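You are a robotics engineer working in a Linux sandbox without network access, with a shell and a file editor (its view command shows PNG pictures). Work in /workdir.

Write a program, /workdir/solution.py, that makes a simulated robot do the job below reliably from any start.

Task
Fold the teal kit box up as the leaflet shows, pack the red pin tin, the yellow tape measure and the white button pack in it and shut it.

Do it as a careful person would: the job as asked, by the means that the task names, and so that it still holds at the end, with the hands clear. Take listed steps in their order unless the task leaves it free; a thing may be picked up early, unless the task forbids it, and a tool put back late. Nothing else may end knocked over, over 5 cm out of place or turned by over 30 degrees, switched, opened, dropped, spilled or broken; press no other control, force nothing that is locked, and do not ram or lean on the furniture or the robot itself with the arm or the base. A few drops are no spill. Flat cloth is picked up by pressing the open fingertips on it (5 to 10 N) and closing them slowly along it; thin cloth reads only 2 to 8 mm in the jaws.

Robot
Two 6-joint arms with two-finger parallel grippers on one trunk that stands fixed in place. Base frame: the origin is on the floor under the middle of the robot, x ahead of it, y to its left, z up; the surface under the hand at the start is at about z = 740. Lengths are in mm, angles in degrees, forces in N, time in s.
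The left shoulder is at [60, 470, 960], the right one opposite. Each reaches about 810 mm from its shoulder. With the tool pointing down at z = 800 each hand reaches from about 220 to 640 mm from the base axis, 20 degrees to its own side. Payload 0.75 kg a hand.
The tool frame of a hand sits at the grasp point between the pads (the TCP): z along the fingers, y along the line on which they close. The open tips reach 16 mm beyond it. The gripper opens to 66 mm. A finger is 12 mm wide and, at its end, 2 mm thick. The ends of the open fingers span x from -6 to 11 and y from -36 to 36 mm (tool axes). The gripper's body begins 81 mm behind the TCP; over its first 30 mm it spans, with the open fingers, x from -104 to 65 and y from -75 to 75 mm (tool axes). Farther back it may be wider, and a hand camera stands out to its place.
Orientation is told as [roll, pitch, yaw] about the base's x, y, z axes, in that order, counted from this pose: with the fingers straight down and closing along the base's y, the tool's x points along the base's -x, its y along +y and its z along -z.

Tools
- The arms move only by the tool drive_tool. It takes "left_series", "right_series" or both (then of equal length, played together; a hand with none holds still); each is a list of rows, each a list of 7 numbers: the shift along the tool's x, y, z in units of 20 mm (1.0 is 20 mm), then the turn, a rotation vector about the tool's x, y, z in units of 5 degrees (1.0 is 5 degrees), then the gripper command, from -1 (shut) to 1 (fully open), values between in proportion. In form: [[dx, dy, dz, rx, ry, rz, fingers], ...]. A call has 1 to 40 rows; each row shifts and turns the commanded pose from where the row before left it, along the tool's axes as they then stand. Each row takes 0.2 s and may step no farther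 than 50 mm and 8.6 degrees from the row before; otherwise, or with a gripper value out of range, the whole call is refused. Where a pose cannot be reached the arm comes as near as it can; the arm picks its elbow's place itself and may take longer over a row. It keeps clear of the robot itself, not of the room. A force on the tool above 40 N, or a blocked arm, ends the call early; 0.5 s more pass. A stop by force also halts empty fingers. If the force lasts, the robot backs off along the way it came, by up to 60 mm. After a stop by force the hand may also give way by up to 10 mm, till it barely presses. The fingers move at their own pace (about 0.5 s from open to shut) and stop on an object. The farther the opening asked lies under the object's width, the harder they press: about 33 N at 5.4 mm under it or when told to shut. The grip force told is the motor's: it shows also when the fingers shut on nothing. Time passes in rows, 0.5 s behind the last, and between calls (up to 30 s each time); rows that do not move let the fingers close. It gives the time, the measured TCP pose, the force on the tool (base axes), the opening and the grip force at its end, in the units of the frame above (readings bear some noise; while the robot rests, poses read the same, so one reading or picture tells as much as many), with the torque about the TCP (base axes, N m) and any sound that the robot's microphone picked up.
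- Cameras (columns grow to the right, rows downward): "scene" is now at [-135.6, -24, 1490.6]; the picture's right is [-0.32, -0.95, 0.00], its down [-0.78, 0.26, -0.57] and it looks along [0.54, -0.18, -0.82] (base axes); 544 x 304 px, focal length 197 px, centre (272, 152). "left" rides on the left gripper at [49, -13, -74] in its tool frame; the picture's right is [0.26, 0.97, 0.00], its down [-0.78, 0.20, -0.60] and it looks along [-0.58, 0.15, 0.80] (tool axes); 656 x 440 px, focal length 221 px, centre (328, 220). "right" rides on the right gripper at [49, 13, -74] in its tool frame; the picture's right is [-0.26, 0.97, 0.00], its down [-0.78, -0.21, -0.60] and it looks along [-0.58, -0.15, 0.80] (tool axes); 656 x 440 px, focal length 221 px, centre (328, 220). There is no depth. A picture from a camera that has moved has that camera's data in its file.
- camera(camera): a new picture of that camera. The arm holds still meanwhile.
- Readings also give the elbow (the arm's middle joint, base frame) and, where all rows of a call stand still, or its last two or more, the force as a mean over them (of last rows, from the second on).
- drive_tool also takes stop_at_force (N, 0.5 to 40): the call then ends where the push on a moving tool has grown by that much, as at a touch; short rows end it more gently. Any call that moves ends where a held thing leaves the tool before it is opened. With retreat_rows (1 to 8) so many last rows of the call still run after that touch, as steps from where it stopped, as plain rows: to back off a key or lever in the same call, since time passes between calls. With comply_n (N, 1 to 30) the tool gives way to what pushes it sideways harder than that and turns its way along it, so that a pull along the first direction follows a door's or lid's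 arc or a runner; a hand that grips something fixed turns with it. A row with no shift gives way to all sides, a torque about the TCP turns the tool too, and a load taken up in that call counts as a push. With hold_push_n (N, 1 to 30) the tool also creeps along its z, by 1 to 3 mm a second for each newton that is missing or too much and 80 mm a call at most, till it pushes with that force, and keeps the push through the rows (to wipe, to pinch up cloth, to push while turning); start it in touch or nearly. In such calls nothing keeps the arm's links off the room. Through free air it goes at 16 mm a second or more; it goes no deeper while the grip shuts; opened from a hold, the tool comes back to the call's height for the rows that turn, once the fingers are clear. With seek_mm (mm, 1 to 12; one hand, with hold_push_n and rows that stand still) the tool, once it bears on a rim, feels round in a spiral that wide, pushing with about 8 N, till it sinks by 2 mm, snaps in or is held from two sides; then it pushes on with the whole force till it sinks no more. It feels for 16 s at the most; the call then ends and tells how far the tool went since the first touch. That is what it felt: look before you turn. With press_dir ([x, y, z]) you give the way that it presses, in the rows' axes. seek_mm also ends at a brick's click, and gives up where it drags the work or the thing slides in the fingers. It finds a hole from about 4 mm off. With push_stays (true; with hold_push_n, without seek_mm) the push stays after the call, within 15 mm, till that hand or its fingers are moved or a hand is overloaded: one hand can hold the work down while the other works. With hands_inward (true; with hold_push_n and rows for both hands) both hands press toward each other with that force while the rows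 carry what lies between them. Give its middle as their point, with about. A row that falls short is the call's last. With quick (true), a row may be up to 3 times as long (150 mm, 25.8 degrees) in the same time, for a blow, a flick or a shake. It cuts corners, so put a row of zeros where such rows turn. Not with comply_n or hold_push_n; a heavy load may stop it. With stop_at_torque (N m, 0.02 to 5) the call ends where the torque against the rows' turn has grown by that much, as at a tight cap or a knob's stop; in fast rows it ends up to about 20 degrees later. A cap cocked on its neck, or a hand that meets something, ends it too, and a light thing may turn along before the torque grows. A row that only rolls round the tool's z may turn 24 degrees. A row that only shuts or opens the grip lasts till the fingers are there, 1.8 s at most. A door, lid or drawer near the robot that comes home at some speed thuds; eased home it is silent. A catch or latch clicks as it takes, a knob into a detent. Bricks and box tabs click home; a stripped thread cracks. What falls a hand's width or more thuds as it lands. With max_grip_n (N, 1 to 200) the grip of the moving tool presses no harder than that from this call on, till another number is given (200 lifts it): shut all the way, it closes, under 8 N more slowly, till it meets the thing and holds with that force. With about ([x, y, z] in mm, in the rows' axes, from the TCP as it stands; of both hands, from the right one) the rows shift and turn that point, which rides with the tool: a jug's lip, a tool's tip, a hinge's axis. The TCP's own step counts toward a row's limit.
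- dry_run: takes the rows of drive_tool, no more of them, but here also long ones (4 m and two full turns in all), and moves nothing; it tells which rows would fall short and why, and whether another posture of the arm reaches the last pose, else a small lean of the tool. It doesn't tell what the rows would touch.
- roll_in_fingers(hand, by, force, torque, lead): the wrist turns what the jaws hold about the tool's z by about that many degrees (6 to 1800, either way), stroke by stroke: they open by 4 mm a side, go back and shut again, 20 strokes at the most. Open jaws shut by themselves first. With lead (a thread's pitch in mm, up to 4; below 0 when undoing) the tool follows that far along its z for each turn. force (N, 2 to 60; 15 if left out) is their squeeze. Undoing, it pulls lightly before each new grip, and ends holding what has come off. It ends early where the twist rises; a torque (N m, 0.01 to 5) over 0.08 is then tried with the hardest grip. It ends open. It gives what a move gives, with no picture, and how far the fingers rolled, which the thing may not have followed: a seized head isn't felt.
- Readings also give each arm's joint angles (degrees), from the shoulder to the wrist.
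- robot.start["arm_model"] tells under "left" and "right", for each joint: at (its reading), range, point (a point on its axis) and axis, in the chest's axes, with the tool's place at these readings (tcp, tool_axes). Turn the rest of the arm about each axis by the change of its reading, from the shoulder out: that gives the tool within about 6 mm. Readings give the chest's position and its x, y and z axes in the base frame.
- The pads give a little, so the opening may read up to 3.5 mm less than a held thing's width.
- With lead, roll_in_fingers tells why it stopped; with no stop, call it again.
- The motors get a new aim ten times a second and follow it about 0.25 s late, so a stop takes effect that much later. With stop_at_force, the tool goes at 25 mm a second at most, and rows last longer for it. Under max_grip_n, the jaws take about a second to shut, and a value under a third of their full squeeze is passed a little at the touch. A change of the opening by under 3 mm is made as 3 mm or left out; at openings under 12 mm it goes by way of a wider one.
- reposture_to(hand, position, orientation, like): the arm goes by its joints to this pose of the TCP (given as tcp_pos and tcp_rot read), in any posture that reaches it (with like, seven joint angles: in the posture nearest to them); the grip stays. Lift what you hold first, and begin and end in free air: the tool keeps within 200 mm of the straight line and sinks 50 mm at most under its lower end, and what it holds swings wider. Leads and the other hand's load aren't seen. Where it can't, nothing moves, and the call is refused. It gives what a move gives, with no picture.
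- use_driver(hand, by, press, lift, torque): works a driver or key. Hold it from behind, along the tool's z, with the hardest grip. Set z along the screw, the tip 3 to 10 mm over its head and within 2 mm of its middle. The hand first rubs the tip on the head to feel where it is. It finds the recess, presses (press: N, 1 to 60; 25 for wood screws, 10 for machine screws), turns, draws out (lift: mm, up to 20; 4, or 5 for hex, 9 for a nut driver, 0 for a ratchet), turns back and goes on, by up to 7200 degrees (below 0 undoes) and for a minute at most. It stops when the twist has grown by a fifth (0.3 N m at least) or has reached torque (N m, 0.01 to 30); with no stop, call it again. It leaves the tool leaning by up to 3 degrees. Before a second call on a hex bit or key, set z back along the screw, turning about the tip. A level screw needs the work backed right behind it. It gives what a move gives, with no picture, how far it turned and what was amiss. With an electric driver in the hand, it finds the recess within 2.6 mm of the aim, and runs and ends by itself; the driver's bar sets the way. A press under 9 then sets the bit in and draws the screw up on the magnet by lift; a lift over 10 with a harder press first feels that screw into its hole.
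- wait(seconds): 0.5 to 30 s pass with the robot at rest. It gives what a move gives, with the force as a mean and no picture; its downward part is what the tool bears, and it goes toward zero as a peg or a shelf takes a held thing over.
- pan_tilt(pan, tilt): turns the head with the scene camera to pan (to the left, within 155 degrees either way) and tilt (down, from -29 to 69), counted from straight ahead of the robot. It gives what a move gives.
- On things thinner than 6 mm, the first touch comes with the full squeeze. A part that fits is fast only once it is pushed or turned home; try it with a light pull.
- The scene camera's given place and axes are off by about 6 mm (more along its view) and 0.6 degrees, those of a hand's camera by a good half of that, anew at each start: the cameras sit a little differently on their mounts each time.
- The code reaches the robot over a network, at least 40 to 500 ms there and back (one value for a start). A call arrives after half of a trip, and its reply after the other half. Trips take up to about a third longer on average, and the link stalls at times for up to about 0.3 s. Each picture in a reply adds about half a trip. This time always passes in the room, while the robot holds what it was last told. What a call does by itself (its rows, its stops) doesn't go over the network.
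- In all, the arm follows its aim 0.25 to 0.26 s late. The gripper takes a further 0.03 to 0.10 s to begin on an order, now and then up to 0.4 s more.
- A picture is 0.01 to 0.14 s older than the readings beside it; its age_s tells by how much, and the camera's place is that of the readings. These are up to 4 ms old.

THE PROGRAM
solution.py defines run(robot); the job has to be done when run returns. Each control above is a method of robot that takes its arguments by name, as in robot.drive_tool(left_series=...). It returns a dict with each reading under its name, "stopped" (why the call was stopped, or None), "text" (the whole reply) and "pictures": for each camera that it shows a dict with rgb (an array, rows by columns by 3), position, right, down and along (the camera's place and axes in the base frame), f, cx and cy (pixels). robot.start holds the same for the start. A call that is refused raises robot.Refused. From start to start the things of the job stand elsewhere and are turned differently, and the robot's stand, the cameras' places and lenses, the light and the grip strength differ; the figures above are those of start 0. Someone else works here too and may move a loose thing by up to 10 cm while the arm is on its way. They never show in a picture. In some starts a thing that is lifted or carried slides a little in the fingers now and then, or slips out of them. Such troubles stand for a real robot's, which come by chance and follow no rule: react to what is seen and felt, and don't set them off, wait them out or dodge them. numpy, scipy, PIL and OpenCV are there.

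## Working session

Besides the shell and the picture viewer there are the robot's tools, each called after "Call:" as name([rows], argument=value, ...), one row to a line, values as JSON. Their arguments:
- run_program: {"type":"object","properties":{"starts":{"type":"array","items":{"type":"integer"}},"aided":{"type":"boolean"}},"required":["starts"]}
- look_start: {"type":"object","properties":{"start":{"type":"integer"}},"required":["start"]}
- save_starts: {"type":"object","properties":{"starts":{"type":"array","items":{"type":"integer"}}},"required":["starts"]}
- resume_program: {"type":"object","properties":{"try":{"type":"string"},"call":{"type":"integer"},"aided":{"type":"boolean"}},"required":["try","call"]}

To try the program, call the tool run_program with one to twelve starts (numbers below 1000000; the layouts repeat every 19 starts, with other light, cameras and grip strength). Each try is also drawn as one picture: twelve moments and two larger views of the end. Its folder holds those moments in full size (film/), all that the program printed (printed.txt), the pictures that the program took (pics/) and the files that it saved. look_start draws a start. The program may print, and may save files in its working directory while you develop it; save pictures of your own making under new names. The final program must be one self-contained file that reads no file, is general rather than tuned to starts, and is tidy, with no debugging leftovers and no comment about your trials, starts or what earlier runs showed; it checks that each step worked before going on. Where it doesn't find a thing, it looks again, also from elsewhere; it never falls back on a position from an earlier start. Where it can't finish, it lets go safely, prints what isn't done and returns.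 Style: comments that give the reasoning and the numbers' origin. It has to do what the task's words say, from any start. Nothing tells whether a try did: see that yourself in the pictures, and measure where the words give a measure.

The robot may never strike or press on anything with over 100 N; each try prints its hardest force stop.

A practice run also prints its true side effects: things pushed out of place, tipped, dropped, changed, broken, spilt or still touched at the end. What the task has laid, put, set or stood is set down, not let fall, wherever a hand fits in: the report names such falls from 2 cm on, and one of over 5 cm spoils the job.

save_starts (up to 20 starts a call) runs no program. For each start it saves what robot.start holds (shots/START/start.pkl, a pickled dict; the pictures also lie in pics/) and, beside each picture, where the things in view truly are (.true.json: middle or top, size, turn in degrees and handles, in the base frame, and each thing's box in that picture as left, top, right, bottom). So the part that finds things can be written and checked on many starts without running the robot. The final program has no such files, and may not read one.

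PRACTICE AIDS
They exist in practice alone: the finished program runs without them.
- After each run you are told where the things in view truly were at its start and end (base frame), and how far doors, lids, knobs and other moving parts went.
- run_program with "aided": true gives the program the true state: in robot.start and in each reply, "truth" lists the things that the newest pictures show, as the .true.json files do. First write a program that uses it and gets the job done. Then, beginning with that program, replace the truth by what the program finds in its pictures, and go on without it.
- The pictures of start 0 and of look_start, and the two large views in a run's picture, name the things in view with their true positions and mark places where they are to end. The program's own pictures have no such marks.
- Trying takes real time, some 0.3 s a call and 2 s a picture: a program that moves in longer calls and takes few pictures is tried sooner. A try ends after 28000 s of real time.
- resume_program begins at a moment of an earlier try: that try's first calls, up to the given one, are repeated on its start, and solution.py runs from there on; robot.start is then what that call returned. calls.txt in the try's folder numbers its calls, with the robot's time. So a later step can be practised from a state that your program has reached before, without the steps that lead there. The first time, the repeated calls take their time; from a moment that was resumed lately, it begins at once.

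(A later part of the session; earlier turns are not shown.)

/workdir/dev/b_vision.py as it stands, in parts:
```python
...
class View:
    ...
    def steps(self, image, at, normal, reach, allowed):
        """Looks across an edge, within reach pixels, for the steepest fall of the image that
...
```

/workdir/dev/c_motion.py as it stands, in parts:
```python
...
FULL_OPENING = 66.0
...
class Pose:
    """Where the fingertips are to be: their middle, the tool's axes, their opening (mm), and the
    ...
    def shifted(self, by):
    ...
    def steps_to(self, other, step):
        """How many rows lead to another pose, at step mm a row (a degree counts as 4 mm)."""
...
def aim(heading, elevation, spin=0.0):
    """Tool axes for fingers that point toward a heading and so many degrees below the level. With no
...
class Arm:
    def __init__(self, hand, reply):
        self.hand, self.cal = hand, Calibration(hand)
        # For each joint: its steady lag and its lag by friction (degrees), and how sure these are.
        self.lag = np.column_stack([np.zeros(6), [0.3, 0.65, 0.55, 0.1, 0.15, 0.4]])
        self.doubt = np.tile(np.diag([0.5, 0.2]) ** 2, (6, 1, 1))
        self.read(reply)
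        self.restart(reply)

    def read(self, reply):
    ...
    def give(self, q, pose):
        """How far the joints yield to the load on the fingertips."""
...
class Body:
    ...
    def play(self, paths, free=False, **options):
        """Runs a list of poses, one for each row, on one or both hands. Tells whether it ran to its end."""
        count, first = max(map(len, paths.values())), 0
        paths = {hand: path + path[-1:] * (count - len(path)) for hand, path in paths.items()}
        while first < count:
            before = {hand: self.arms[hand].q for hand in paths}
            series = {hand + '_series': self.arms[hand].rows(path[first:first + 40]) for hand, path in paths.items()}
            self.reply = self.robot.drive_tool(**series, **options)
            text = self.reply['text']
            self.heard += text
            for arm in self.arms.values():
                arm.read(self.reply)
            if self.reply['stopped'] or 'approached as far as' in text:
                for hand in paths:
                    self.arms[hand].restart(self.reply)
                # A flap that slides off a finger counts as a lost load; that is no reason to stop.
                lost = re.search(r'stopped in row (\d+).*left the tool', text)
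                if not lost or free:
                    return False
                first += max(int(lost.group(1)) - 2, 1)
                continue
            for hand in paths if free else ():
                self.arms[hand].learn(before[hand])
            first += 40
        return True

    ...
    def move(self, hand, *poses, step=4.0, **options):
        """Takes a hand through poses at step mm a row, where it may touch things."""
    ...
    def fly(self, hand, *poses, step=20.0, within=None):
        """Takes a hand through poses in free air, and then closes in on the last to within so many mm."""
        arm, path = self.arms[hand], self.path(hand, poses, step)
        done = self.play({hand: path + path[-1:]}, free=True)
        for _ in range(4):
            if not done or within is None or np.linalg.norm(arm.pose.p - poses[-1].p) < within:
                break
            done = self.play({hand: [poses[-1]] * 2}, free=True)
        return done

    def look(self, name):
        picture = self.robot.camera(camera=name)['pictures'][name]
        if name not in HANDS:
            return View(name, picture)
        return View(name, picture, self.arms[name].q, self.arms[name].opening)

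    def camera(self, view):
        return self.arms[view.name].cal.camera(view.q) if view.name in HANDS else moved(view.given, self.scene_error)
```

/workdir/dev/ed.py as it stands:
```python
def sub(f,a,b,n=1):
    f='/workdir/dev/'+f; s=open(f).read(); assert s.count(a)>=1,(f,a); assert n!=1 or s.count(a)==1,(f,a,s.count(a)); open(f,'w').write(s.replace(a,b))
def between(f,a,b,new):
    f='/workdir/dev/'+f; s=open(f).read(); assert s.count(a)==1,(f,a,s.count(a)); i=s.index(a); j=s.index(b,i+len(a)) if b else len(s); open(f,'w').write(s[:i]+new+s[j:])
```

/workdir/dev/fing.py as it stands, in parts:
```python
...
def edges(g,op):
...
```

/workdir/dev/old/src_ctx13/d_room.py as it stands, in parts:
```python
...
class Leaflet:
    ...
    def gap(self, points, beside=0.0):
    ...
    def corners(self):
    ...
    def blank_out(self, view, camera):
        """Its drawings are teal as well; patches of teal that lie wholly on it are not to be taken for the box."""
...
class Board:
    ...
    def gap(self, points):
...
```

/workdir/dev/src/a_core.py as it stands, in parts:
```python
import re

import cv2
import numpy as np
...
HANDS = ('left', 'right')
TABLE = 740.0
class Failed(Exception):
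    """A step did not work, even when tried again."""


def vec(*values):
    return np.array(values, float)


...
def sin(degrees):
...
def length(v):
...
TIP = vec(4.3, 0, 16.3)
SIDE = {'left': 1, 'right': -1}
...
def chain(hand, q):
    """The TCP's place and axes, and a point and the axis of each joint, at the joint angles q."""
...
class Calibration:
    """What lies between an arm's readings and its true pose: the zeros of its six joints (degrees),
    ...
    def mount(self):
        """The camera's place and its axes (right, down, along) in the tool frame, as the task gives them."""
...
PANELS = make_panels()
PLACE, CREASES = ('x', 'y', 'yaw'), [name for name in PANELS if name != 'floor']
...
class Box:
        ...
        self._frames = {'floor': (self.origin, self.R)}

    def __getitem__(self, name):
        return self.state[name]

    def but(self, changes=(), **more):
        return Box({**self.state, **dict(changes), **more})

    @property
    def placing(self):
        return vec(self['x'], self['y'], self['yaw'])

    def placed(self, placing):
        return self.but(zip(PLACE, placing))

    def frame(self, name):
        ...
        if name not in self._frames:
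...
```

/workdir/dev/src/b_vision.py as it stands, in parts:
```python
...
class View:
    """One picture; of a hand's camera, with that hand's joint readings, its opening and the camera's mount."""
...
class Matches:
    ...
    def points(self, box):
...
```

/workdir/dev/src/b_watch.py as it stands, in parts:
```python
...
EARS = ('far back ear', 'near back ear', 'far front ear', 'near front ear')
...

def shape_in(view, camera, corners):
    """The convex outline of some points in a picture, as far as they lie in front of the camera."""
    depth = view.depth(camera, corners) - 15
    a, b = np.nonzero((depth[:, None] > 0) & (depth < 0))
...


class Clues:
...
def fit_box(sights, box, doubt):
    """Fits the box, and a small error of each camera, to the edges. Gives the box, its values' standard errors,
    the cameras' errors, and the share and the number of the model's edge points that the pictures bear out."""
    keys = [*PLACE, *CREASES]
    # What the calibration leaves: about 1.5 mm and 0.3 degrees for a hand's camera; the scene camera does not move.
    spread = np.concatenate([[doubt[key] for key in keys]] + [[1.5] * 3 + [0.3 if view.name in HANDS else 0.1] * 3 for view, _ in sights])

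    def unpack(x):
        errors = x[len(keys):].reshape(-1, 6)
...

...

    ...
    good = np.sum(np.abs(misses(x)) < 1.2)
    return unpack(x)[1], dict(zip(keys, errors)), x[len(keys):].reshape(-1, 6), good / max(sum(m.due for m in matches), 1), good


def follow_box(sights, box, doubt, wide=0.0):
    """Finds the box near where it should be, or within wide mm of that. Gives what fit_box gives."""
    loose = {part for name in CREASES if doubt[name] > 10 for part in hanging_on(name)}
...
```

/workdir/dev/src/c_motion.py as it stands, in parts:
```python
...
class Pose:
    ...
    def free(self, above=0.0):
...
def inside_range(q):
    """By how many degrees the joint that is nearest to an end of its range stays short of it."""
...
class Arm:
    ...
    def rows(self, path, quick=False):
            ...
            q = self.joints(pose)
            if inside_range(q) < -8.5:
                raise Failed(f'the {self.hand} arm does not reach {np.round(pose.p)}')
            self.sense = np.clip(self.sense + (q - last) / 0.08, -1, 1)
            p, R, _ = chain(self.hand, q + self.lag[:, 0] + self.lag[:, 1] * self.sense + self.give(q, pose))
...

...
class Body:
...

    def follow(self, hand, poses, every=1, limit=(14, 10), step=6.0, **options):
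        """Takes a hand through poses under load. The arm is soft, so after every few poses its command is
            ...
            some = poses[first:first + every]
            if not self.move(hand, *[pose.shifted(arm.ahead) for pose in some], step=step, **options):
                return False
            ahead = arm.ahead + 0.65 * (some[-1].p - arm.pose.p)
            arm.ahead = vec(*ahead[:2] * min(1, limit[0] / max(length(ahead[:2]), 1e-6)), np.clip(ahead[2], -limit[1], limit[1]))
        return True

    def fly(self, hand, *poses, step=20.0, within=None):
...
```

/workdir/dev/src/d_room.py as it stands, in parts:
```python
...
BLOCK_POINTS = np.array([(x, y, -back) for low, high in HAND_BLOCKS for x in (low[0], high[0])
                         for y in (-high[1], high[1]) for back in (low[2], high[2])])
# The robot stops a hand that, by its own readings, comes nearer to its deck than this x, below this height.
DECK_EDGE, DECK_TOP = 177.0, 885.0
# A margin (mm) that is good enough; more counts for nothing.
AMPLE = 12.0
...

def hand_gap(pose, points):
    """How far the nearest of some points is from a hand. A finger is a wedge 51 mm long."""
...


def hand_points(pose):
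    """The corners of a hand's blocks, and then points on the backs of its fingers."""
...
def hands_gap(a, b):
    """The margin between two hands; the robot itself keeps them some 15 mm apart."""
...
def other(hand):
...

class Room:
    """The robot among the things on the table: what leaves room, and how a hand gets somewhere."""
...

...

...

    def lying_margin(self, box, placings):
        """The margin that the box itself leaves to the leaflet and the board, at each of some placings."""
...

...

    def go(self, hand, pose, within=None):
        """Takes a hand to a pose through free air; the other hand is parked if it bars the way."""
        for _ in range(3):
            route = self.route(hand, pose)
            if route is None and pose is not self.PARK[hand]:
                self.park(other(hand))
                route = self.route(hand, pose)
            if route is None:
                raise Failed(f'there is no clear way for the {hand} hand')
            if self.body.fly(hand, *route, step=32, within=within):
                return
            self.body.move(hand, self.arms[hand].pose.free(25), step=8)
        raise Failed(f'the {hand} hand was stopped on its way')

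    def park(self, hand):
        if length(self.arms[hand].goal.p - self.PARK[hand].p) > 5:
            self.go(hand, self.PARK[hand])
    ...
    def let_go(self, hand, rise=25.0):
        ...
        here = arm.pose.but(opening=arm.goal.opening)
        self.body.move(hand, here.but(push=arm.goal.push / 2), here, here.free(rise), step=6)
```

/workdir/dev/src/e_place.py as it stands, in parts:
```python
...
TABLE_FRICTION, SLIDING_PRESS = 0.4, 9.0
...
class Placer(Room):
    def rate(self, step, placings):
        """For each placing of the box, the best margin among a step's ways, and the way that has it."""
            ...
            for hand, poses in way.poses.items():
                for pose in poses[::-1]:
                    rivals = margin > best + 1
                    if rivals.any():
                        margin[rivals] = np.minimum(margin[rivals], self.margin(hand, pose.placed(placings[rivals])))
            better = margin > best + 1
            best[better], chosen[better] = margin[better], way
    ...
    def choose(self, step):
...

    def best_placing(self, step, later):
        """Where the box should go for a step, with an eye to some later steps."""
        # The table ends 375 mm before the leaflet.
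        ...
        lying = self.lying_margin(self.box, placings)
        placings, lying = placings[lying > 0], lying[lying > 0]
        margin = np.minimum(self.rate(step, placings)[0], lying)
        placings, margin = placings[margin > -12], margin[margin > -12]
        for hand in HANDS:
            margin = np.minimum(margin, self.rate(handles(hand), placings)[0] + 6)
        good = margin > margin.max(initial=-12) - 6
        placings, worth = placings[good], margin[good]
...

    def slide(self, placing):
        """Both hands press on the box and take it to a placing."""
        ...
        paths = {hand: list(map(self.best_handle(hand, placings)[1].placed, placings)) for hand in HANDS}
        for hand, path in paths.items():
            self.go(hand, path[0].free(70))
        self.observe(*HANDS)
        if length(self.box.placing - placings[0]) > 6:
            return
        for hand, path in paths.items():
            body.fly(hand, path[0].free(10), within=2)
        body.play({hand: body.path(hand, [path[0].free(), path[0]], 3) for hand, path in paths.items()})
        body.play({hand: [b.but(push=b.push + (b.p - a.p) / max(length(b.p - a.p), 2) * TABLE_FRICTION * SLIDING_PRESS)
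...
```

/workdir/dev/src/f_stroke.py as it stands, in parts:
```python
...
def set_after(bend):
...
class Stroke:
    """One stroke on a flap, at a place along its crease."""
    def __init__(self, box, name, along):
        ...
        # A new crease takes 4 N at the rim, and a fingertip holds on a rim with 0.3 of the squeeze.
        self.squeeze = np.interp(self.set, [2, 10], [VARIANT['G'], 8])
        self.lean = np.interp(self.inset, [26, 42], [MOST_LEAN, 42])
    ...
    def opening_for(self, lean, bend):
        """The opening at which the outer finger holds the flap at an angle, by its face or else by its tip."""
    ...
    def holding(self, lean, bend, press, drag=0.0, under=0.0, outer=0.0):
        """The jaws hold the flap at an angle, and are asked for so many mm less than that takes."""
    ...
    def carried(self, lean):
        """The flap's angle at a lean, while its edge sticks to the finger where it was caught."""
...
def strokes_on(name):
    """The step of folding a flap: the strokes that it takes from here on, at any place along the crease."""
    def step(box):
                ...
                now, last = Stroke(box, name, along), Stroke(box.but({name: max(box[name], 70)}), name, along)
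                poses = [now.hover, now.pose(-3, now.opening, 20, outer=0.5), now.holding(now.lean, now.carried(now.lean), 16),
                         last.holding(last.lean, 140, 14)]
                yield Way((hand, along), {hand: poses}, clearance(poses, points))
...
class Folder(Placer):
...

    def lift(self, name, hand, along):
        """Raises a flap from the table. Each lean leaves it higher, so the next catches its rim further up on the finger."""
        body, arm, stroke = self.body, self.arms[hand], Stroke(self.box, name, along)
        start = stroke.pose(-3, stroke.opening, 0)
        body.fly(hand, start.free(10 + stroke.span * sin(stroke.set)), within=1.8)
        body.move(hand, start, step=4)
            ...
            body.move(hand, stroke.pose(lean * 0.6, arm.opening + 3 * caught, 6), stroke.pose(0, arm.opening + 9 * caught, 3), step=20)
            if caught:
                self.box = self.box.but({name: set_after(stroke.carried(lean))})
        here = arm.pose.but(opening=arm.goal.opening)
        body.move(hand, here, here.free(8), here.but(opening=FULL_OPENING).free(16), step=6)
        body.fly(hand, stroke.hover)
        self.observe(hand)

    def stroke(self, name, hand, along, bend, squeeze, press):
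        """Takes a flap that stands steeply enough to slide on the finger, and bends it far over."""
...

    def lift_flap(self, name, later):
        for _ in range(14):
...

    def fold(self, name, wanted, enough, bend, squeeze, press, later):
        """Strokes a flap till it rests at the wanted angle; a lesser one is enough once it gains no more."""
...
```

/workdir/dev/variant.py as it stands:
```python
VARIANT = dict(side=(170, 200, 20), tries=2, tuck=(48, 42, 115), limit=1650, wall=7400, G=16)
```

```bash
cd /workdir/dev; python3 - <<'E'
exec(open('ed.py').read())
# ---- core
sub('src/a_core.py','''    """A step did not work, even when tried again."""
''','''    """A step did not work, even when tried again."""


class Stopped(Failed):
    """A move was stopped by a force, or by the limits of an arm."""
''')
# ---- motion
sub('src/c_motion.py',"self.hand, self.cal = hand, Calibration(hand)\n","self.hand, self.cal, self.offset = hand, Calibration(hand), np.zeros(3)\n")
sub('src/c_motion.py','''    @property
    def pose(self):''','''    def correct(self, offset):
        """Takes the hand to lie so far from where its calibration has it, as its camera shows hereabouts."""
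        self.cal.values[6:9] += offset - self.offset
        self.goal, self.offset = self.goal.shifted(offset - self.offset), offset

    @property
    def pose(self):''')
sub('src/c_motion.py','''            if inside_range(q) < -8.5:
                raise Failed(f'the {self.hand} arm does not reach {np.round(pose.p)}')
''','')
sub('src/c_motion.py','''        while first < count:
''','''        for hand, path in paths.items():
            if min(inside_range(self.arms[hand].joints(pose)) for pose in path) < -8.5:
                raise Stopped(f'the {hand} arm does not reach far enough')
        while first < count:
''')
sub('src/c_motion.py','''    def follow(self, hand, poses,''','''    def release(self, hand, *poses, step=4.0, **options):
        """Like move, for jaws that open while a finger bears on something. They answer a row sooner than the arm, so they are told a row later."""
        path = self.path(hand, poses, step)
        return self.play({hand: [pose.but(opening=before.opening) for pose, before in zip(path + path[-1:], [self.arms[hand].goal] + path)]}, **options)

    def follow(self, hand, poses,''')
sub('src/c_motion.py','''step=step, **options):
                return False
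''','''step=step, **options):
                raise Stopped(f'the {hand} hand was stopped')
''')
sub('src/c_motion.py','''np.clip(ahead[2], -limit[1], limit[1]))
        return True
''','''np.clip(ahead[2], -limit[1], limit[1]))
''')
sub('src/c_motion.py','''free=True)
        return done
''','''free=True)
        if not done:
            raise Stopped(f'the {hand} hand was stopped on its way')
''')
between('src/c_motion.py',"    def look(self, name):","    def camera(self, view):",'''    def look(self, name):
        picture = self.robot.camera(camera=name)['pictures'][name]
        if name not in HANDS:
            return View(name, picture)
        return View(name, picture, self.arms[name].q, self.arms[name].opening, self.arms[name].cal.mount())

''')
# ---- room
between('src/d_room.py',"# The robot stops a hand that","# A margin (mm)",'''# The robot keeps its arms off its own deck, which lies short of this x and under this z. In that it takes a hand
# as about these balls (middle and radius), and a forearm as 130 mm thick; dry runs bear this out to 4 mm.
DECK = vec(178, 833)
HAND_BALLS = np.array([(-4, 32, -10, 7), (-4, -32, -10, 7), (7.5, 46.5, -65, 12), (7.5, -46.5, -65, 12), (-6, 52, -104, 23),
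                       (-6, -52, -104, 23), (-68, 0, -103, 42), (49, 9, -103, 7), (49, -9, -103, 7), (3.5, 0, -170, 40)])
''')
sub('src/d_room.py','''def hand_gap(pose, points):''','''def deck_gap(points, radius):
    beyond = points[..., ::2] - DECK
    return (length(np.maximum(beyond, 0)) + np.minimum(beyond.max(-1), 0) - radius).min(-1)


def hand_gap(pose, points):''')
between('src/d_room.py',"class Room:","    def lying_margin",'''def guarded(step):
    """A step that is stopped is broken off. Its caller sees from the box how far it got."""
    def run(self, *settings):
        try:
            step(self, *settings)
        except Stopped:
            self.back_off()
    return run


class Room:
    """The robot among the things on the table: what it knows of them, what leaves room, and how a hand gets somewhere."""
    PARK = {'left': Pose((330, 520, 1000), aim(-30, 80), FULL_OPENING),
            'right': Pose((330, -330, 980), aim(50, 75), FULL_OPENING)}
    # How far the box's values may stray between two looks, if nothing is done to them (mm, degrees).
    DRIFT = {**dict.fromkeys(CREASES, 3.5), 'x': 6.0, 'y': 6.0, 'yaw': 2.5}

    def __init__(self, body):
        self.body, self.arms = body, body.arms
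        self.box = self.leaflet = self.board = None
        self.doubt, self.locked, self.sure = dict(self.DRIFT), (), True

    def sight(self, name):
        view = self.body.look(name)
        camera = self.body.camera(view)
        self.leaflet.blank_out(view, camera)
        return view, camera

    def expect(self, creases=(), doubt=25.0, moved=0.0):
        """Notes how a step should have left some creases, and how far it may have moved the box."""
        self.box = self.box.but(creases)
        for key, more in {**dict.fromkeys(creases, doubt), 'x': moved, 'y': moved, 'yaw': moved / 3}.items():
            self.doubt[key] = max(self.doubt[key], more)

    def observe(self, *hands):
        """Looks at the box with some hands and with the scene camera."""
        for hand in hands:
            self.arms[hand].correct(0 * Z)
        sights = [self.sight(name) for name in (*hands, 'scene')]
        doubt = {**self.doubt, **dict.fromkeys(self.locked, 1.0)}
        fit = follow_box(sights, self.box, doubt)
        if fit.share < 0.55:
            # Someone may have moved the box by 10 cm, or a step has not gone as it should.
            loose = {key: max(value, 9) if key not in self.locked else value for key, value in doubt.items()}
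            wide = follow_box(sights, self.box, loose, 115)
            fit = wide if wide.count > 1.25 * fit.count else fit
        self.sure, self.body.looked = fit.share > 0.3 and fit.count > 25, True
        if self.sure:
            self.box, self.doubt = fit.box, {key: np.hypot(fit.errors[key], self.DRIFT[key]) for key in doubt}
            for hand, error in zip(hands, fit.cameras):
                self.arms[hand].correct(np.clip(error[:3] + np.cross(np.radians(error[3:]), 150 * self.arms[hand].goal.R[:, 2]), -6, 6))

    def look_around(self):
        """Looks at the box from further off, from one place after another, till it is made out."""
        for beside, z in ((150, 910), (230, 960), (110, 980)):
            self.expect({name: self.box[name] for name in CREASES}, 12, 15)
            for hand, s in SIDE.items():
                self.go(hand, Pose((np.clip(self.box['x'] - 20, 310, 380), self.box['y'] + 40 + (beside + 30) * s, z), aim(-90 * s, 90, 15 * s), FULL_OPENING))
            self.observe(*HANDS)
            if self.sure:
                return
        raise Failed('the box cannot be made out')

    def own_margin(self, hand, pose):
        """The margin (mm) that a pose, or each of a stack, leaves to the joints' limits and the deck; and points of the forearm."""
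        arm = self.arms[hand]
        q = arm.joints(pose)
        p, R, joints = chain(hand, q + arm.lag[:, 0] + arm.give(q, pose))
        elbow, wrist = joints[2][0][..., None, :], joints[3][0][..., None, :]
        forearm = wrist + (elbow - wrist) * np.linspace(0, 0.8, 6)[:, None]
        told, true = (deck_gap(tip[..., None, :] + HAND_BALLS[:, :3] @ np.swapaxes(axes, -1, -2), HAND_BALLS[:, 3])
                      for tip, axes in ((p + R @ TIP, R), (pose.p, pose.R)))
        # With its elbow folded, an arm is near its own pedestal as well.
        deck = np.min([told, true + 4, deck_gap(forearm, 65)], axis=0) - 5 - np.clip(0.7 * (q[..., 2] - 135), 0, 20)
        # A joint's degree counts as 3 mm; 4 degrees stay in hand for sag and pressing.
        return np.minimum(3 * (inside_range(q) - 4), deck), forearm

    def margin(self, hand, pose, fingers_clear=True):
        """The least margin that a pose, or each of a stack, leaves to the robot itself and to the furnishings."""
        (own, forearm), corners = self.own_margin(hand, pose), hand_points(pose)
        # Only the hand's corners are tested, so the leaflet is taken a little wider and higher than it is.
        return np.min([own, self.leaflet.gap(corners, 20), self.leaflet.gap(forearm) - 45,
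                       self.board.gap(corners[..., :None if fingers_clear else len(BLOCK_POINTS), :])], axis=0)

''')
between('src/d_room.py',"    def go(self","    def park(self",'''    def go(self, hand, pose, within=None):
        """Takes a hand to a pose through free air; the other hand is parked if it bars the way."""
        for way_out in (25 * Z, vec(30, 0, 20), vec(20, 40 * SIDE[hand], 30)):
            route = self.route(hand, pose)
            if route is None and pose is not self.PARK[hand]:
                self.park(other(hand))
                route = self.route(hand, pose)
            if route is None:
                raise Stopped(f'there is no clear way for the {hand} hand')
            try:
                return self.body.fly(hand, *route, step=32, within=within)
            except Stopped:
                self.body.move(hand, self.arms[hand].pose.but(opening=self.arms[hand].goal.opening).shifted(way_out), step=8)
        raise Stopped(f'the {hand} hand was stopped on its way')

''')
between('src/d_room.py',"        self.body.move(hand, here.but(push=arm.goal.push / 2)",None,'''        arm.ahead, lifted = np.zeros(3), here.free(min(rise, 12))
        path = self.body.path(hand, [here.but(push=arm.goal.push / 2), here, lifted], 6)
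        self.body.play({hand: path + [here.free(z) for z in np.arange(rise, 12, -15)[::-1]]})

    def withdraw(self):
        """Lets go with both hands, and draws them back along their fingers and up."""
        for hand, arm in self.arms.items():
            if arm.pose.p[2] < TABLE + 200:
                arm.ahead, here = np.zeros(3), arm.pose.but(opening=arm.goal.opening)
                loose = here.but(opening=min(arm.opening + 10, FULL_OPENING))
                drawn = loose.shifted(-15 * loose.R[:, 2])
                for poses, step in (([here, loose, drawn], 5), ([drawn.free(max(TABLE + 95 - drawn.p[2], 20))], 12)):
                    if all(map(arm.reaches, poses)):
                        self.body.release(hand, *poses, step=step)

    def back_off(self):
        self.withdraw()
        self.expect({name: self.box[name] for name in CREASES if self.doubt[name] > 10}, 30, 15)
        self.observe(*HANDS)
''')
# ---- watch
sub('src/b_watch.py','''    """Fits the box, and a small error of each camera, to the edges. Gives the box, its values' standard errors,
    the cameras' errors, and the share and the number of the model's edge points that the pictures bear out."""''','''    """Fits the box, and a small error of each camera, to the edges."""''')
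sub('src/b_watch.py','''    # What the calibration leaves: about 1.5 mm and 0.3 degrees for a hand's camera; the scene camera does not move.
    spread = np.concatenate([[doubt[key] for key in keys]] + [[1.5] * 3 + [0.3 if view.name in HANDS else 0.1] * 3 for view, _ in sights])''',
'''    # What the calibration leaves: about 2.5 mm and 0.4 degrees for a hand's camera; the scene camera does not move.
    spread = np.concatenate([[doubt[key] for key in keys]] + [np.repeat((2.5, 0.4) if view.name in HANDS else (1, 0.07), 3) for view, _ in sights])''')
sub('src/b_watch.py',"    return unpack(x)[1], dict(zip(keys, errors)), x[len(keys):].reshape(-1, 6), good / max(sum(m.due for m in matches), 1), good","    return Fit(unpack(x)[1], dict(zip(keys, errors)), x[len(keys):].reshape(-1, 6), good / max(sum(m.due for m in matches), 1), good)")
sub('src/b_watch.py',"\n\ndef shape_in(","""# A fitted box, its values' standard errors, the cameras' errors, and the share and count of its edge points that were borne out.
Fit = namedtuple('Fit', 'box errors cameras share count')


def shape_in(""")
sub('src/b_watch.py',' of that. Gives what fit_box gives."""',' of that."""')
sub('src/a_core.py',"import re\n","import re\nfrom collections import namedtuple\n")
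# ---- placing
sub('src/e_place.py','''                for pose in poses[::-1]:
                    rivals = margin > best + 1
                    if rivals.any():
                        margin[rivals] = np.minimum(margin[rivals], self.margin(hand, pose.placed(placings[rivals])))
''','''                rolls = np.full((len(placings), 2), np.nan)
                for pose in poses[::-1]:
                    rivals = margin > best + 1
                    if rivals.any():
                        placed, before = pose.placed(placings[rivals]), rolls[rivals]
                        rolls[rivals] = self.arms[hand].joints(placed)[:, 3::2]
                        # The wrist's two rolls cannot go on past half a turn.
                        wraps = np.any(np.abs(rolls[rivals] - before) > 180, axis=1)
                        margin[rivals] = np.minimum(margin[rivals], self.margin(hand, placed) - 100 * wraps)
''')
sub('src/e_place.py','''    def best_placing(self, step, later):
        """Where the box should go for a step, with an eye to some later steps."""''','''    def best_placing(self, steps, later):
        """Where the box should go for some steps, with an eye to some later ones; None if there is no such place."""''')
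sub('src/e_place.py','''        placings, lying = placings[lying > 0], lying[lying > 0]
        margin = np.minimum(self.rate(step, placings)[0], lying)
        placings, margin = placings[margin > -12], margin[margin > -12]
''','''        placings, margin = placings[lying > 0], lying[lying > 0]
        for step in steps:
            margin = np.minimum(self.rate(step, placings)[0], margin)
            placings, margin = placings[margin > -15], margin[margin > -15]
''')
sub('src/e_place.py',"good = margin > margin.max(initial=-12) - 6","good = margin > margin.max(initial=-15) - 6")
sub('src/e_place.py',"    def slide(self, placing):","    @guarded\n    def slide(self, placing):")
between('src/e_place.py',"        body.play({hand: body.path(hand, [path[0].free(), path[0]], 3)",None,'''        self.expect(moved=length(placing - placings[0]) / 3)
        bearing = body.play({hand: body.path(hand, [path[0].free(), path[0]], 3) for hand, path in paths.items()})
        if not bearing or not body.play({hand: [b.but(push=b.push + (b.p - a.p) / max(length(b.p - a.p), 2) * TABLE_FRICTION * SLIDING_PRESS)
                                                for a, b in zip(path, path[1:])] for hand, path in paths.items()}):
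            raise Stopped('the box does not slide')
        # The arms are soft, so they are led on by what they still lack.
        lack = {hand: (paths[hand][-1].p - arms[hand].pose.p) * [1, 1, 0] for hand in HANDS}
        if max(map(length, lack.values())) > 3:
            body.play({hand: body.path(hand, [arms[hand].goal.shifted(lack[hand])], 3) for hand in HANDS})
        ends = {hand: paths[hand][-1].but(p=arms[hand].pose.p) for hand in HANDS}
        body.play({hand: body.path(hand, [end, end.free(), end.free(15)], 5) + [end.free(z) for z in (33, 52, 70)] for hand, end in ends.items()})
        self.box, self.doubt = self.box.placed(placing), {**self.doubt, 'x': 10, 'y': 10, 'yaw': 3}
        self.observe(*HANDS)

    def make_room(self, steps, later, slides):
        """Slides the box unless some steps have their margins where it lies; each slide that was made already makes less do.
        Tells whether it tried."""
        margin = min(self.choose(step)[0] for step in steps)
        if margin >= -min(4 * slides, 9) or slides > 4:
            return False
        placing = self.best_placing(steps, later)
        if placing is not None and length((placing - self.box.placing) * [1, 1, 3]) > 4:
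            self.slide(placing)
        return True

    def get_ready(self, step, later=(), also=()):
        """Makes room for a step and maybe some more, takes the hands to where they hover for it, and looks at the box
        from there, since it may have been moved meanwhile. Gives the settings of the best way to do the step."""
        slides = 0
        for _ in range(12):
            if not self.sure:
                self.look_around()
            if self.make_room([step, *also], later, slides):
                slides += 1
                continue
            margin, way = self.choose(step)
            if margin < -15:
                break
            hovers = {hand: poses[0].placed(self.box.placing) for hand, poses in way.poses.items()}
            away = [hand for hand, pose in hovers.items() if self.arms[hand].goal.steps_to(pose, 45) > 1]
            if not away and self.body.looked:
                return way.settings
            for hand in HANDS:
                if hand not in hovers or hand in away and len(hovers) == 2 and hands_gap(self.arms[hand].goal, hovers[other(hand)]) < 10:
                    self.park(hand)
            for hand in away:
                self.go(hand, hovers[hand])
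            self.observe(*hovers)
        raise Failed('there is no room on the table for the next step')
''')
# ---- strokes
sub('src/f_stroke.py',"[VARIANT['G'], 8]","[16, 8]")
sub('src/f_stroke.py','''outer=0.5), now.holding(now.lean, now.carried(now.lean), 16),
                         last.holding(last.lean, 140, 14)]''','''outer=0.5),
                         *(now.holding(lean, now.carried(lean), 16) for lean in (17, 34, now.lean)), last.holding(last.lean, 140, 14)]''')
sub('src/f_stroke.py',"    def lift(self, name, hand, along):","    @guarded\n    def lift(self, name, hand, along):")
sub('src/f_stroke.py','''        start = stroke.pose(-3, stroke.opening, 0)
        body.fly(hand, start.free(10 + stroke.span''','''        start, crease = stroke.pose(-3, stroke.opening, 0), stroke.crease
        self.expect({name: self.box[name]}, moved=12)
        body.fly(hand, start.free(10 + stroke.span''')
sub('src/f_stroke.py','''            if caught:
                self.box = self.box.but({name: set_after(stroke.carried(lean))})
        here = arm.pose.but(opening=arm.goal.opening)
        body.move(hand, here, here.free(8), here.but(opening=FULL_OPENING).free(16), step=6)
        body.fly(hand, stroke.hover)
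''','''            self.box = self.box.placed(self.box.placing + stroke.crease - crease)
            if caught:
                self.expect({name: set_after(stroke.carried(lean))})
        here = arm.pose.but(opening=arm.goal.opening)
        body.move(hand, here, here.free(8), here.but(opening=FULL_OPENING).free(16), step=6)
        body.fly(hand, stroke.hover.shifted(stroke.crease - crease))
''')
between('src/f_stroke.py',"    def stroke(self, name","    def lift_flap(",'''    @guarded
    def stroke(self, name, hand, along, bend, squeeze):
        """Takes a flap that stands steeply enough to slide on the finger, and bends it far over."""
        body, arm, stroke = self.body, self.arms[hand], Stroke(self.box, name, along)
        lean, reached, start = stroke.lean, stroke.carried(stroke.lean), stroke.pose(-2, stroke.opening, 0)
        body.fly(hand, start.free(stroke.span * sin(stroke.set) + 12), within=1.5)
        body.fly(hand, start.free(10), step=10, within=2.5)
        # A side's ears meet the walls' panels at 140 degrees, and are bent back a little.
        self.expect({ear: self.box[ear] - 6 for ear in EARS if PANELS[ear].parent == name}, 15)
        self.expect({name: max(stroke.set, min(set_after(bend), 85))}, moved=12)
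        body.move(hand, start, stroke.pose(0, stroke.opening, 16), step=4)
        path = [stroke.holding(a, stroke.carried(a), 16 - a / 25) for a in np.linspace(0, lean, 11)]
        if body.move(hand, *path, step=16, max_grip_n=18):
            folding = [stroke.holding(lean, a, 14) for a in np.arange(bend, min(reached, bend - 1), -6)[::-1]]
            body.play({hand: body.path(hand, folding, 10) + folding[-1:] * 3}, max_grip_n=squeeze)
        # A leaning fingertip that is driven into the card sticks in it. So the press comes off before the jaws open.
        wide = np.minimum(stroke.opening_for(lean, reached) + vec(0, 6, 14), FULL_OPENING)
        for _ in range(3):
            if body.release(hand, stroke.pose(lean, arm.opening, 2).but(opening=arm.goal.opening), stroke.pose(lean, wide[0], 2), step=5):
                break
        body.move(hand, stroke.pose(lean - 22, wide[1], 5), stroke.pose(lean - 32, wide[2], 0), stroke.pose(8, stroke.opening, 0).free(8), step=12)
        body.fly(hand, stroke.hover)
        self.observe(hand)

''')
between('src/f_stroke.py',"    def fold(self, name",None,'''    def fold(self, name, strokes, enough, bend, squeeze, later):
        """Strokes a flap till some strokes have left it at a sufficient angle; a second one adds about 5 degrees."""
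        for _ in range(strokes + 3):
            self.lift_flap(name, later)
            self.stroke(name, *self.get_ready(strokes_on(name), later), bend, squeeze)
            strokes -= self.box[name] >= enough
            if not strokes:
                break
        if self.box[name] < enough - 5:
            raise Failed(f'the {name} flap does not stay folded')
''')
E
```

```text
(no output)
```

```bash
cd /workdir/dev; wc -l src/*.py *.py | head -60; cat src/a_core.py
```

```text
   253 src/a_core.py
   340 src/b_vision.py
   119 src/b_watch.py
   136 src/b_x_things.py
   229 src/c_motion.py
   250 src/d_room.py
   183 src/e_place.py
   212 src/f_stroke.py
   288 src/g_tray.py
   174 src/h_lid.py
    53 src/i_pack.py
    57 src/j_job.py
   220 a_core.py
   277 b_vision.py
    70 ba.py
   186 c_motion.py
    26 cal.py
    36 data.py
    26 deck.py
    20 deck2.py
    13 deck3.py
    14 deck4.py
    52 devtools.py
    31 e1.py
     4 ed.py
    13 env.py
    14 ev.py
    18 ev2.py
    18 ev3.py
    45 fing.py
    22 hinges.py
    41 kin.py
     4 lib.py
    17 lib0.py
    23 lib1.py
    20 mont.py
     5 off.py
     4 r.py
     4 r_full.py
    24 r_probe2.py
    17 rect.py
    46 rob0.py
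    79 spy.py
    24 st.py
    27 stiff.py
    51 stub.py
    11 test1.py
    44 trk.py
     9 trk2.py
    43 truth.py
    15 util.py
     1 variant.py
    16 x1.py
    14 x2.py
    17 x3.py
    58 x33.py
    81 x34.py
  4094 total
import re
from collections import namedtuple

import cv2
import numpy as np
from scipy.linalg import block_diag
from scipy.ndimage import map_coordinates
from scipy.spatial.transform import Rotation

X, Y, Z = np.eye(3)
HANDS = ('left', 'right')
TABLE = 740.0


class Failed(Exception):
    """A step did not work, even when tried again."""


class Stopped(Failed):
    """A move was stopped by a force, or by the limits of an arm."""


def vec(*values):
    return np.array(values, float)


def unit(v):
    return np.asarray(v, float) / np.linalg.norm(v)


def rot(axis, degrees):
    """The matrix of a turn about a unit axis; for an array of angles, a stack of them."""
    x, y, z = axis
    angle = np.radians(degrees)[..., None, None]
    cross = np.array([[0, -z, y], [z, 0, -x], [-y, x, 0]])
    return np.eye(3) + np.sin(angle) * cross + (1 - np.cos(angle)) * (cross @ cross)


def sin(degrees):
    return np.sin(np.radians(degrees))


def cos(degrees):
    return np.cos(np.radians(degrees))


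def angle_of(y, x):
    return np.degrees(np.arctan2(y, x))


def length(v):
    return np.linalg.norm(v, axis=-1)


def turn_by(rotvec):
    return Rotation.from_rotvec(np.radians(rotvec)).as_matrix()


def turn_of(R):
    return np.degrees(Rotation.from_matrix(R).as_rotvec())


def wrap(degrees):
    return (degrees + 180.0) % 360.0 - 180.0


# ---------------------------------------------------------------------------------------------
# The arms. Link lengths and joint ranges are those of robot.start["arm_model"].
# ---------------------------------------------------------------------------------------------
UPPER_ARM = vec(59.55, 0, 300)
FOREARM = 300.0
WRIST_TO_TCP = 199.8
# The elbow is kept 9 degrees short of the stretched arm, which it makes at 11, and the wrist 8 degrees
# short of straight, where its two rolls would whirl round.
JOINT_RANGE = np.array([[-175, 175], [-104, 70], [20, 178], [-175, 175], [8, 126], [-175, 175]], float)
FLANGE = np.array([[0, 0, 1], [0, 1, 0], [-1, 0, 0]], float)
FINGERS_DOWN = np.diag([-1.0, 1.0, -1.0])
# The middle of the fingers' ends in the tool frame. All poses of the plan are poses of this point.
TIP = vec(4.3, 0, 16.3)
SIDE = {'left': 1, 'right': -1}


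def shoulder(hand):
    return vec(60, 470 * SIDE[hand], 960)


def chain(hand, q):
    """The TCP's place and axes, and a point and the axis of each joint, at the joint angles q."""
    s, p = SIDE[hand], shoulder(hand)
    R = rot(Z, -s * q[..., 0]) @ rot(Y, q[..., 1])
    joints = [(p, -s * Z), (p, R[..., 1])]
    p, R = p + R @ UPPER_ARM, R @ rot(Y, q[..., 2] - 90)
    joints.append((p, R[..., 1]))
    p, R = p + FOREARM * R[..., 0], R @ rot(X, -s * q[..., 3])
    joints += [(p, -s * R[..., 0]), (p, R[..., 1])]
    R = R @ rot(Y, q[..., 4]) @ rot(X, -s * q[..., 5])
    joints.append((p, -s * R[..., 0]))
    return p + WRIST_TO_TCP * R[..., 0], R @ FLANGE, joints


def joint_angles(hand, p, R):
    """The joint angles, elbow up and wrist bent forward, that put the TCP at a pose. For a pose that
    is too far the arm comes out stretched, which lies beyond the elbow's range."""
    s = SIDE[hand]
    w = p - WRIST_TO_TCP * R[..., 2] - shoulder(hand)
    a, b = length(UPPER_ARM), FOREARM
    d = np.clip(length(w), 20, a + b - 1e-6)
    heading, rise = angle_of(w[..., 1], w[..., 0]), angle_of(w[..., 2], length(w[..., :2]))
    upper = rise + np.degrees(np.arccos((a * a + d * d - b * b) / (2 * a * d)))
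    fore = rise - np.degrees(np.arccos((b * b + d * d - a * a) / (2 * b * d)))
    lift = 90 - upper - angle_of(UPPER_ARM[0], UPPER_ARM[2])
    M = rot(Y, fore) @ rot(Z, -heading) @ R @ FLANGE.T
    roll, spin = angle_of(M[..., 1, 0], -M[..., 2, 0]), angle_of(M[..., 0, 1], M[..., 0, 2])
    bend = angle_of(length(M[..., 0, 1:]), M[..., 0, 0])
    return np.stack([-s * heading, lift, 90 - fore - lift, -s * roll, bend, -s * spin], axis=-1)


def read_pose(reply, hand):
    R = Rotation.from_euler('xyz', reply[hand + '_tcp_rot'], degrees=True).as_matrix() @ FINGERS_DOWN
    return np.array(reply[hand + '_tcp_pos'], float), R


class Calibration:
    """What lies between an arm's readings and its true pose: the zeros of its six joints (degrees),
    a shift of its foot (mm), and the shift and turn of the camera on its mount."""
    SPREAD = np.r_[[2.5] * 6, [5.0] * 3, [3.0] * 3, [0.3] * 3]

    def __init__(self, hand, values=None):
        self.hand = hand
        self.values = np.zeros(15) if values is None else values

    def tip(self, q):
        p, R, _ = chain(self.hand, q + self.values[:6])
        return p + self.values[6:9] + R @ TIP, R

    def joints(self, p, R):
        return joint_angles(self.hand, p - R @ TIP - self.values[6:9], R) - self.values[:6]

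    def mount(self):
        """The camera's place and its axes (right, down, along) in the tool frame, as the task gives them."""
        s = SIDE[self.hand]
        along = unit(vec(-0.575, 0.1525 * s, 0.8038))
        right = unit(np.cross(along, Z) * -1)
        axes = np.column_stack([-right, np.cross(along, -right), along])
        return vec(49, -13 * s, -73.8) + self.values[9:12], turn_by(self.values[12:]) @ axes

    def camera(self, q):
        p, R = self.tip(q)
        place, axes = self.mount()
        return p + R @ (place - TIP), R @ axes


# ---------------------------------------------------------------------------------------------
# The box. Its frame has u across the blank, v from the front wall toward the lid, and its origin
# on the table under the middle of the floor. The outlines are measured on the flat blank (mm).
# ---------------------------------------------------------------------------------------------
CARD = 2.9
HALF_WIDTH, HALF_DEPTH, WALL = 89.0, 76.6, 51.0
EAR_CREASE, EAR_END = 73.3, 132.5
TOP_CREASE, INNER_CREASE, INNER_END = -127.7, -134.4, -182.7
LID_CREASE, TUCK_CREASE, TUCK_END = 127.6, 271.3, 315.4
WING_CREASE, WING_END = 84.5, 127.7


class Panel:
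    """A stiff piece of the blank. It turns about a crease that runs through a point, and lies on
    the outward side of it; a positive angle lifts it off the table."""

    def __init__(self, name, parent, crease, outward, outline):
        self.name, self.parent = name, parent
        self.crease, self.outward = vec(*crease, CARD / 2), vec(*outward, 0)
        self.axis = np.cross(self.outward, Z)
        outline = np.array(outline, float)
        area = np.sum(outline[:, 0] * np.roll(outline[:, 1], -1) - outline[:, 1] * np.roll(outline[:, 0], -1))
        self.outline = outline if area > 0 else outline[::-1]


def make_panels():
    def both(half):
        return half + [(-u, v) for u, v in half[::-1]]

    panels = [
        Panel('floor', None, (0, 0), (0, 0), both([(89.8, -HALF_DEPTH), (89.8, HALF_DEPTH)])),
        Panel('front', 'floor', (0, -HALF_DEPTH), (0, -1), both([(89.8, TOP_CREASE), (89.8, -HALF_DEPTH)])),
        Panel('top', 'front', (0, TOP_CREASE), (0, -1), both([(89.8, INNER_CREASE), (89.8, TOP_CREASE)])),
        Panel('inner', 'top', (0, INNER_CREASE), (0, -1), both([(83.2, INNER_END), (86.1, INNER_CREASE)])),
        Panel('back', 'floor', (0, HALF_DEPTH), (0, 1), both([(89.8, HALF_DEPTH), (89.8, LID_CREASE)])),
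        Panel('lid', 'back', (0, LID_CREASE), (0, 1), both([(85, LID_CREASE), (85, TUCK_CREASE)])),
        Panel('tuck', 'lid', (0, TUCK_CREASE), (0, 1), both([(80.3, TUCK_CREASE), (68.2, TUCK_END)]))]
    for name, s in (('far', 1), ('near', -1)):
        panels.append(Panel(name, 'floor', (s * HALF_WIDTH, 0), (s, 0), [
            (s * u, v) for u, v in [(HALF_WIDTH, -74), (140, -74), (140, 74), (HALF_WIDTH, 74)]]))
        for end, t in (('front', -1), ('back', 1)):
            panels.append(Panel(f'{name} {end} ear', name, (0, t * EAR_CREASE), (0, t), [
                (s * u, t * v) for u, v in [(91.7, EAR_CREASE), (138.1, EAR_CREASE), (138.1, 112.7),
                                            (128.1, EAR_END), (91.7, EAR_END)]]))
        panels.append(Panel(f'{name} wing', 'lid', (s * WING_CREASE, 0), (s, 0), [
            (s * u, v) for u, v in [(WING_CREASE, 135.2), (96.8, 138.9), (108.8, 150), (118.1, 164.4),
                                    (WING_END, 181.5), (WING_END, 248.8), (WING_CREASE, 265.9)]]))
    return {panel.name: panel for panel in panels}


PANELS = make_panels()
PLACE, CREASES = ('x', 'y', 'yaw'), [name for name in PANELS if name != 'floor']


def hanging_on(name):
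    """A panel and all that turn with it."""
    return [name] + [part for child, panel in PANELS.items() if panel.parent == name for part in hanging_on(child)]


class Box:
    """Where the box lies (x, y, yaw) and how far each crease is folded (degrees), by name. With arrays
    for some of these, it is a stack of boxes."""

    def __init__(self, state):
        self.state = {**dict.fromkeys(CREASES, 0.0), **state}
        self.R = rot(Z, self.state['yaw'])
        self.origin = np.stack(np.broadcast_arrays(self.state['x'], self.state['y'], TABLE), -1)
        self._frames = {'floor': (self.origin, self.R)}

    def __getitem__(self, name):
        return self.state[name]

    def but(self, changes=(), **more):
        return Box({**self.state, **dict(changes), **more})

    @property
    def placing(self):
        return vec(self['x'], self['y'], self['yaw'])

    def placed(self, placing):
        return self.but(zip(PLACE, placing))

    def frame(self, name):
        """The shift and turn that take a point of the flat blank to its place on this panel."""
        if name not in self._frames:
            panel = PANELS[name]
            p, R = self.frame(panel.parent)
            turned = R @ rot(panel.axis, self.state[name])
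            self._frames[name] = (p + (R - turned) @ panel.crease, turned)
        return self._frames[name]

    def at(self, u, v, height=0.0, panel='floor'):
        p, R = self.frame(panel)
        return p + R @ vec(u, v, height)

    def inward(self, panel):
        """The direction in which a push on a panel's outer face folds it."""
        return self.frame(panel)[1][:, 2]

    def local(self, point):
        return (point - self.origin) @ self.R
```

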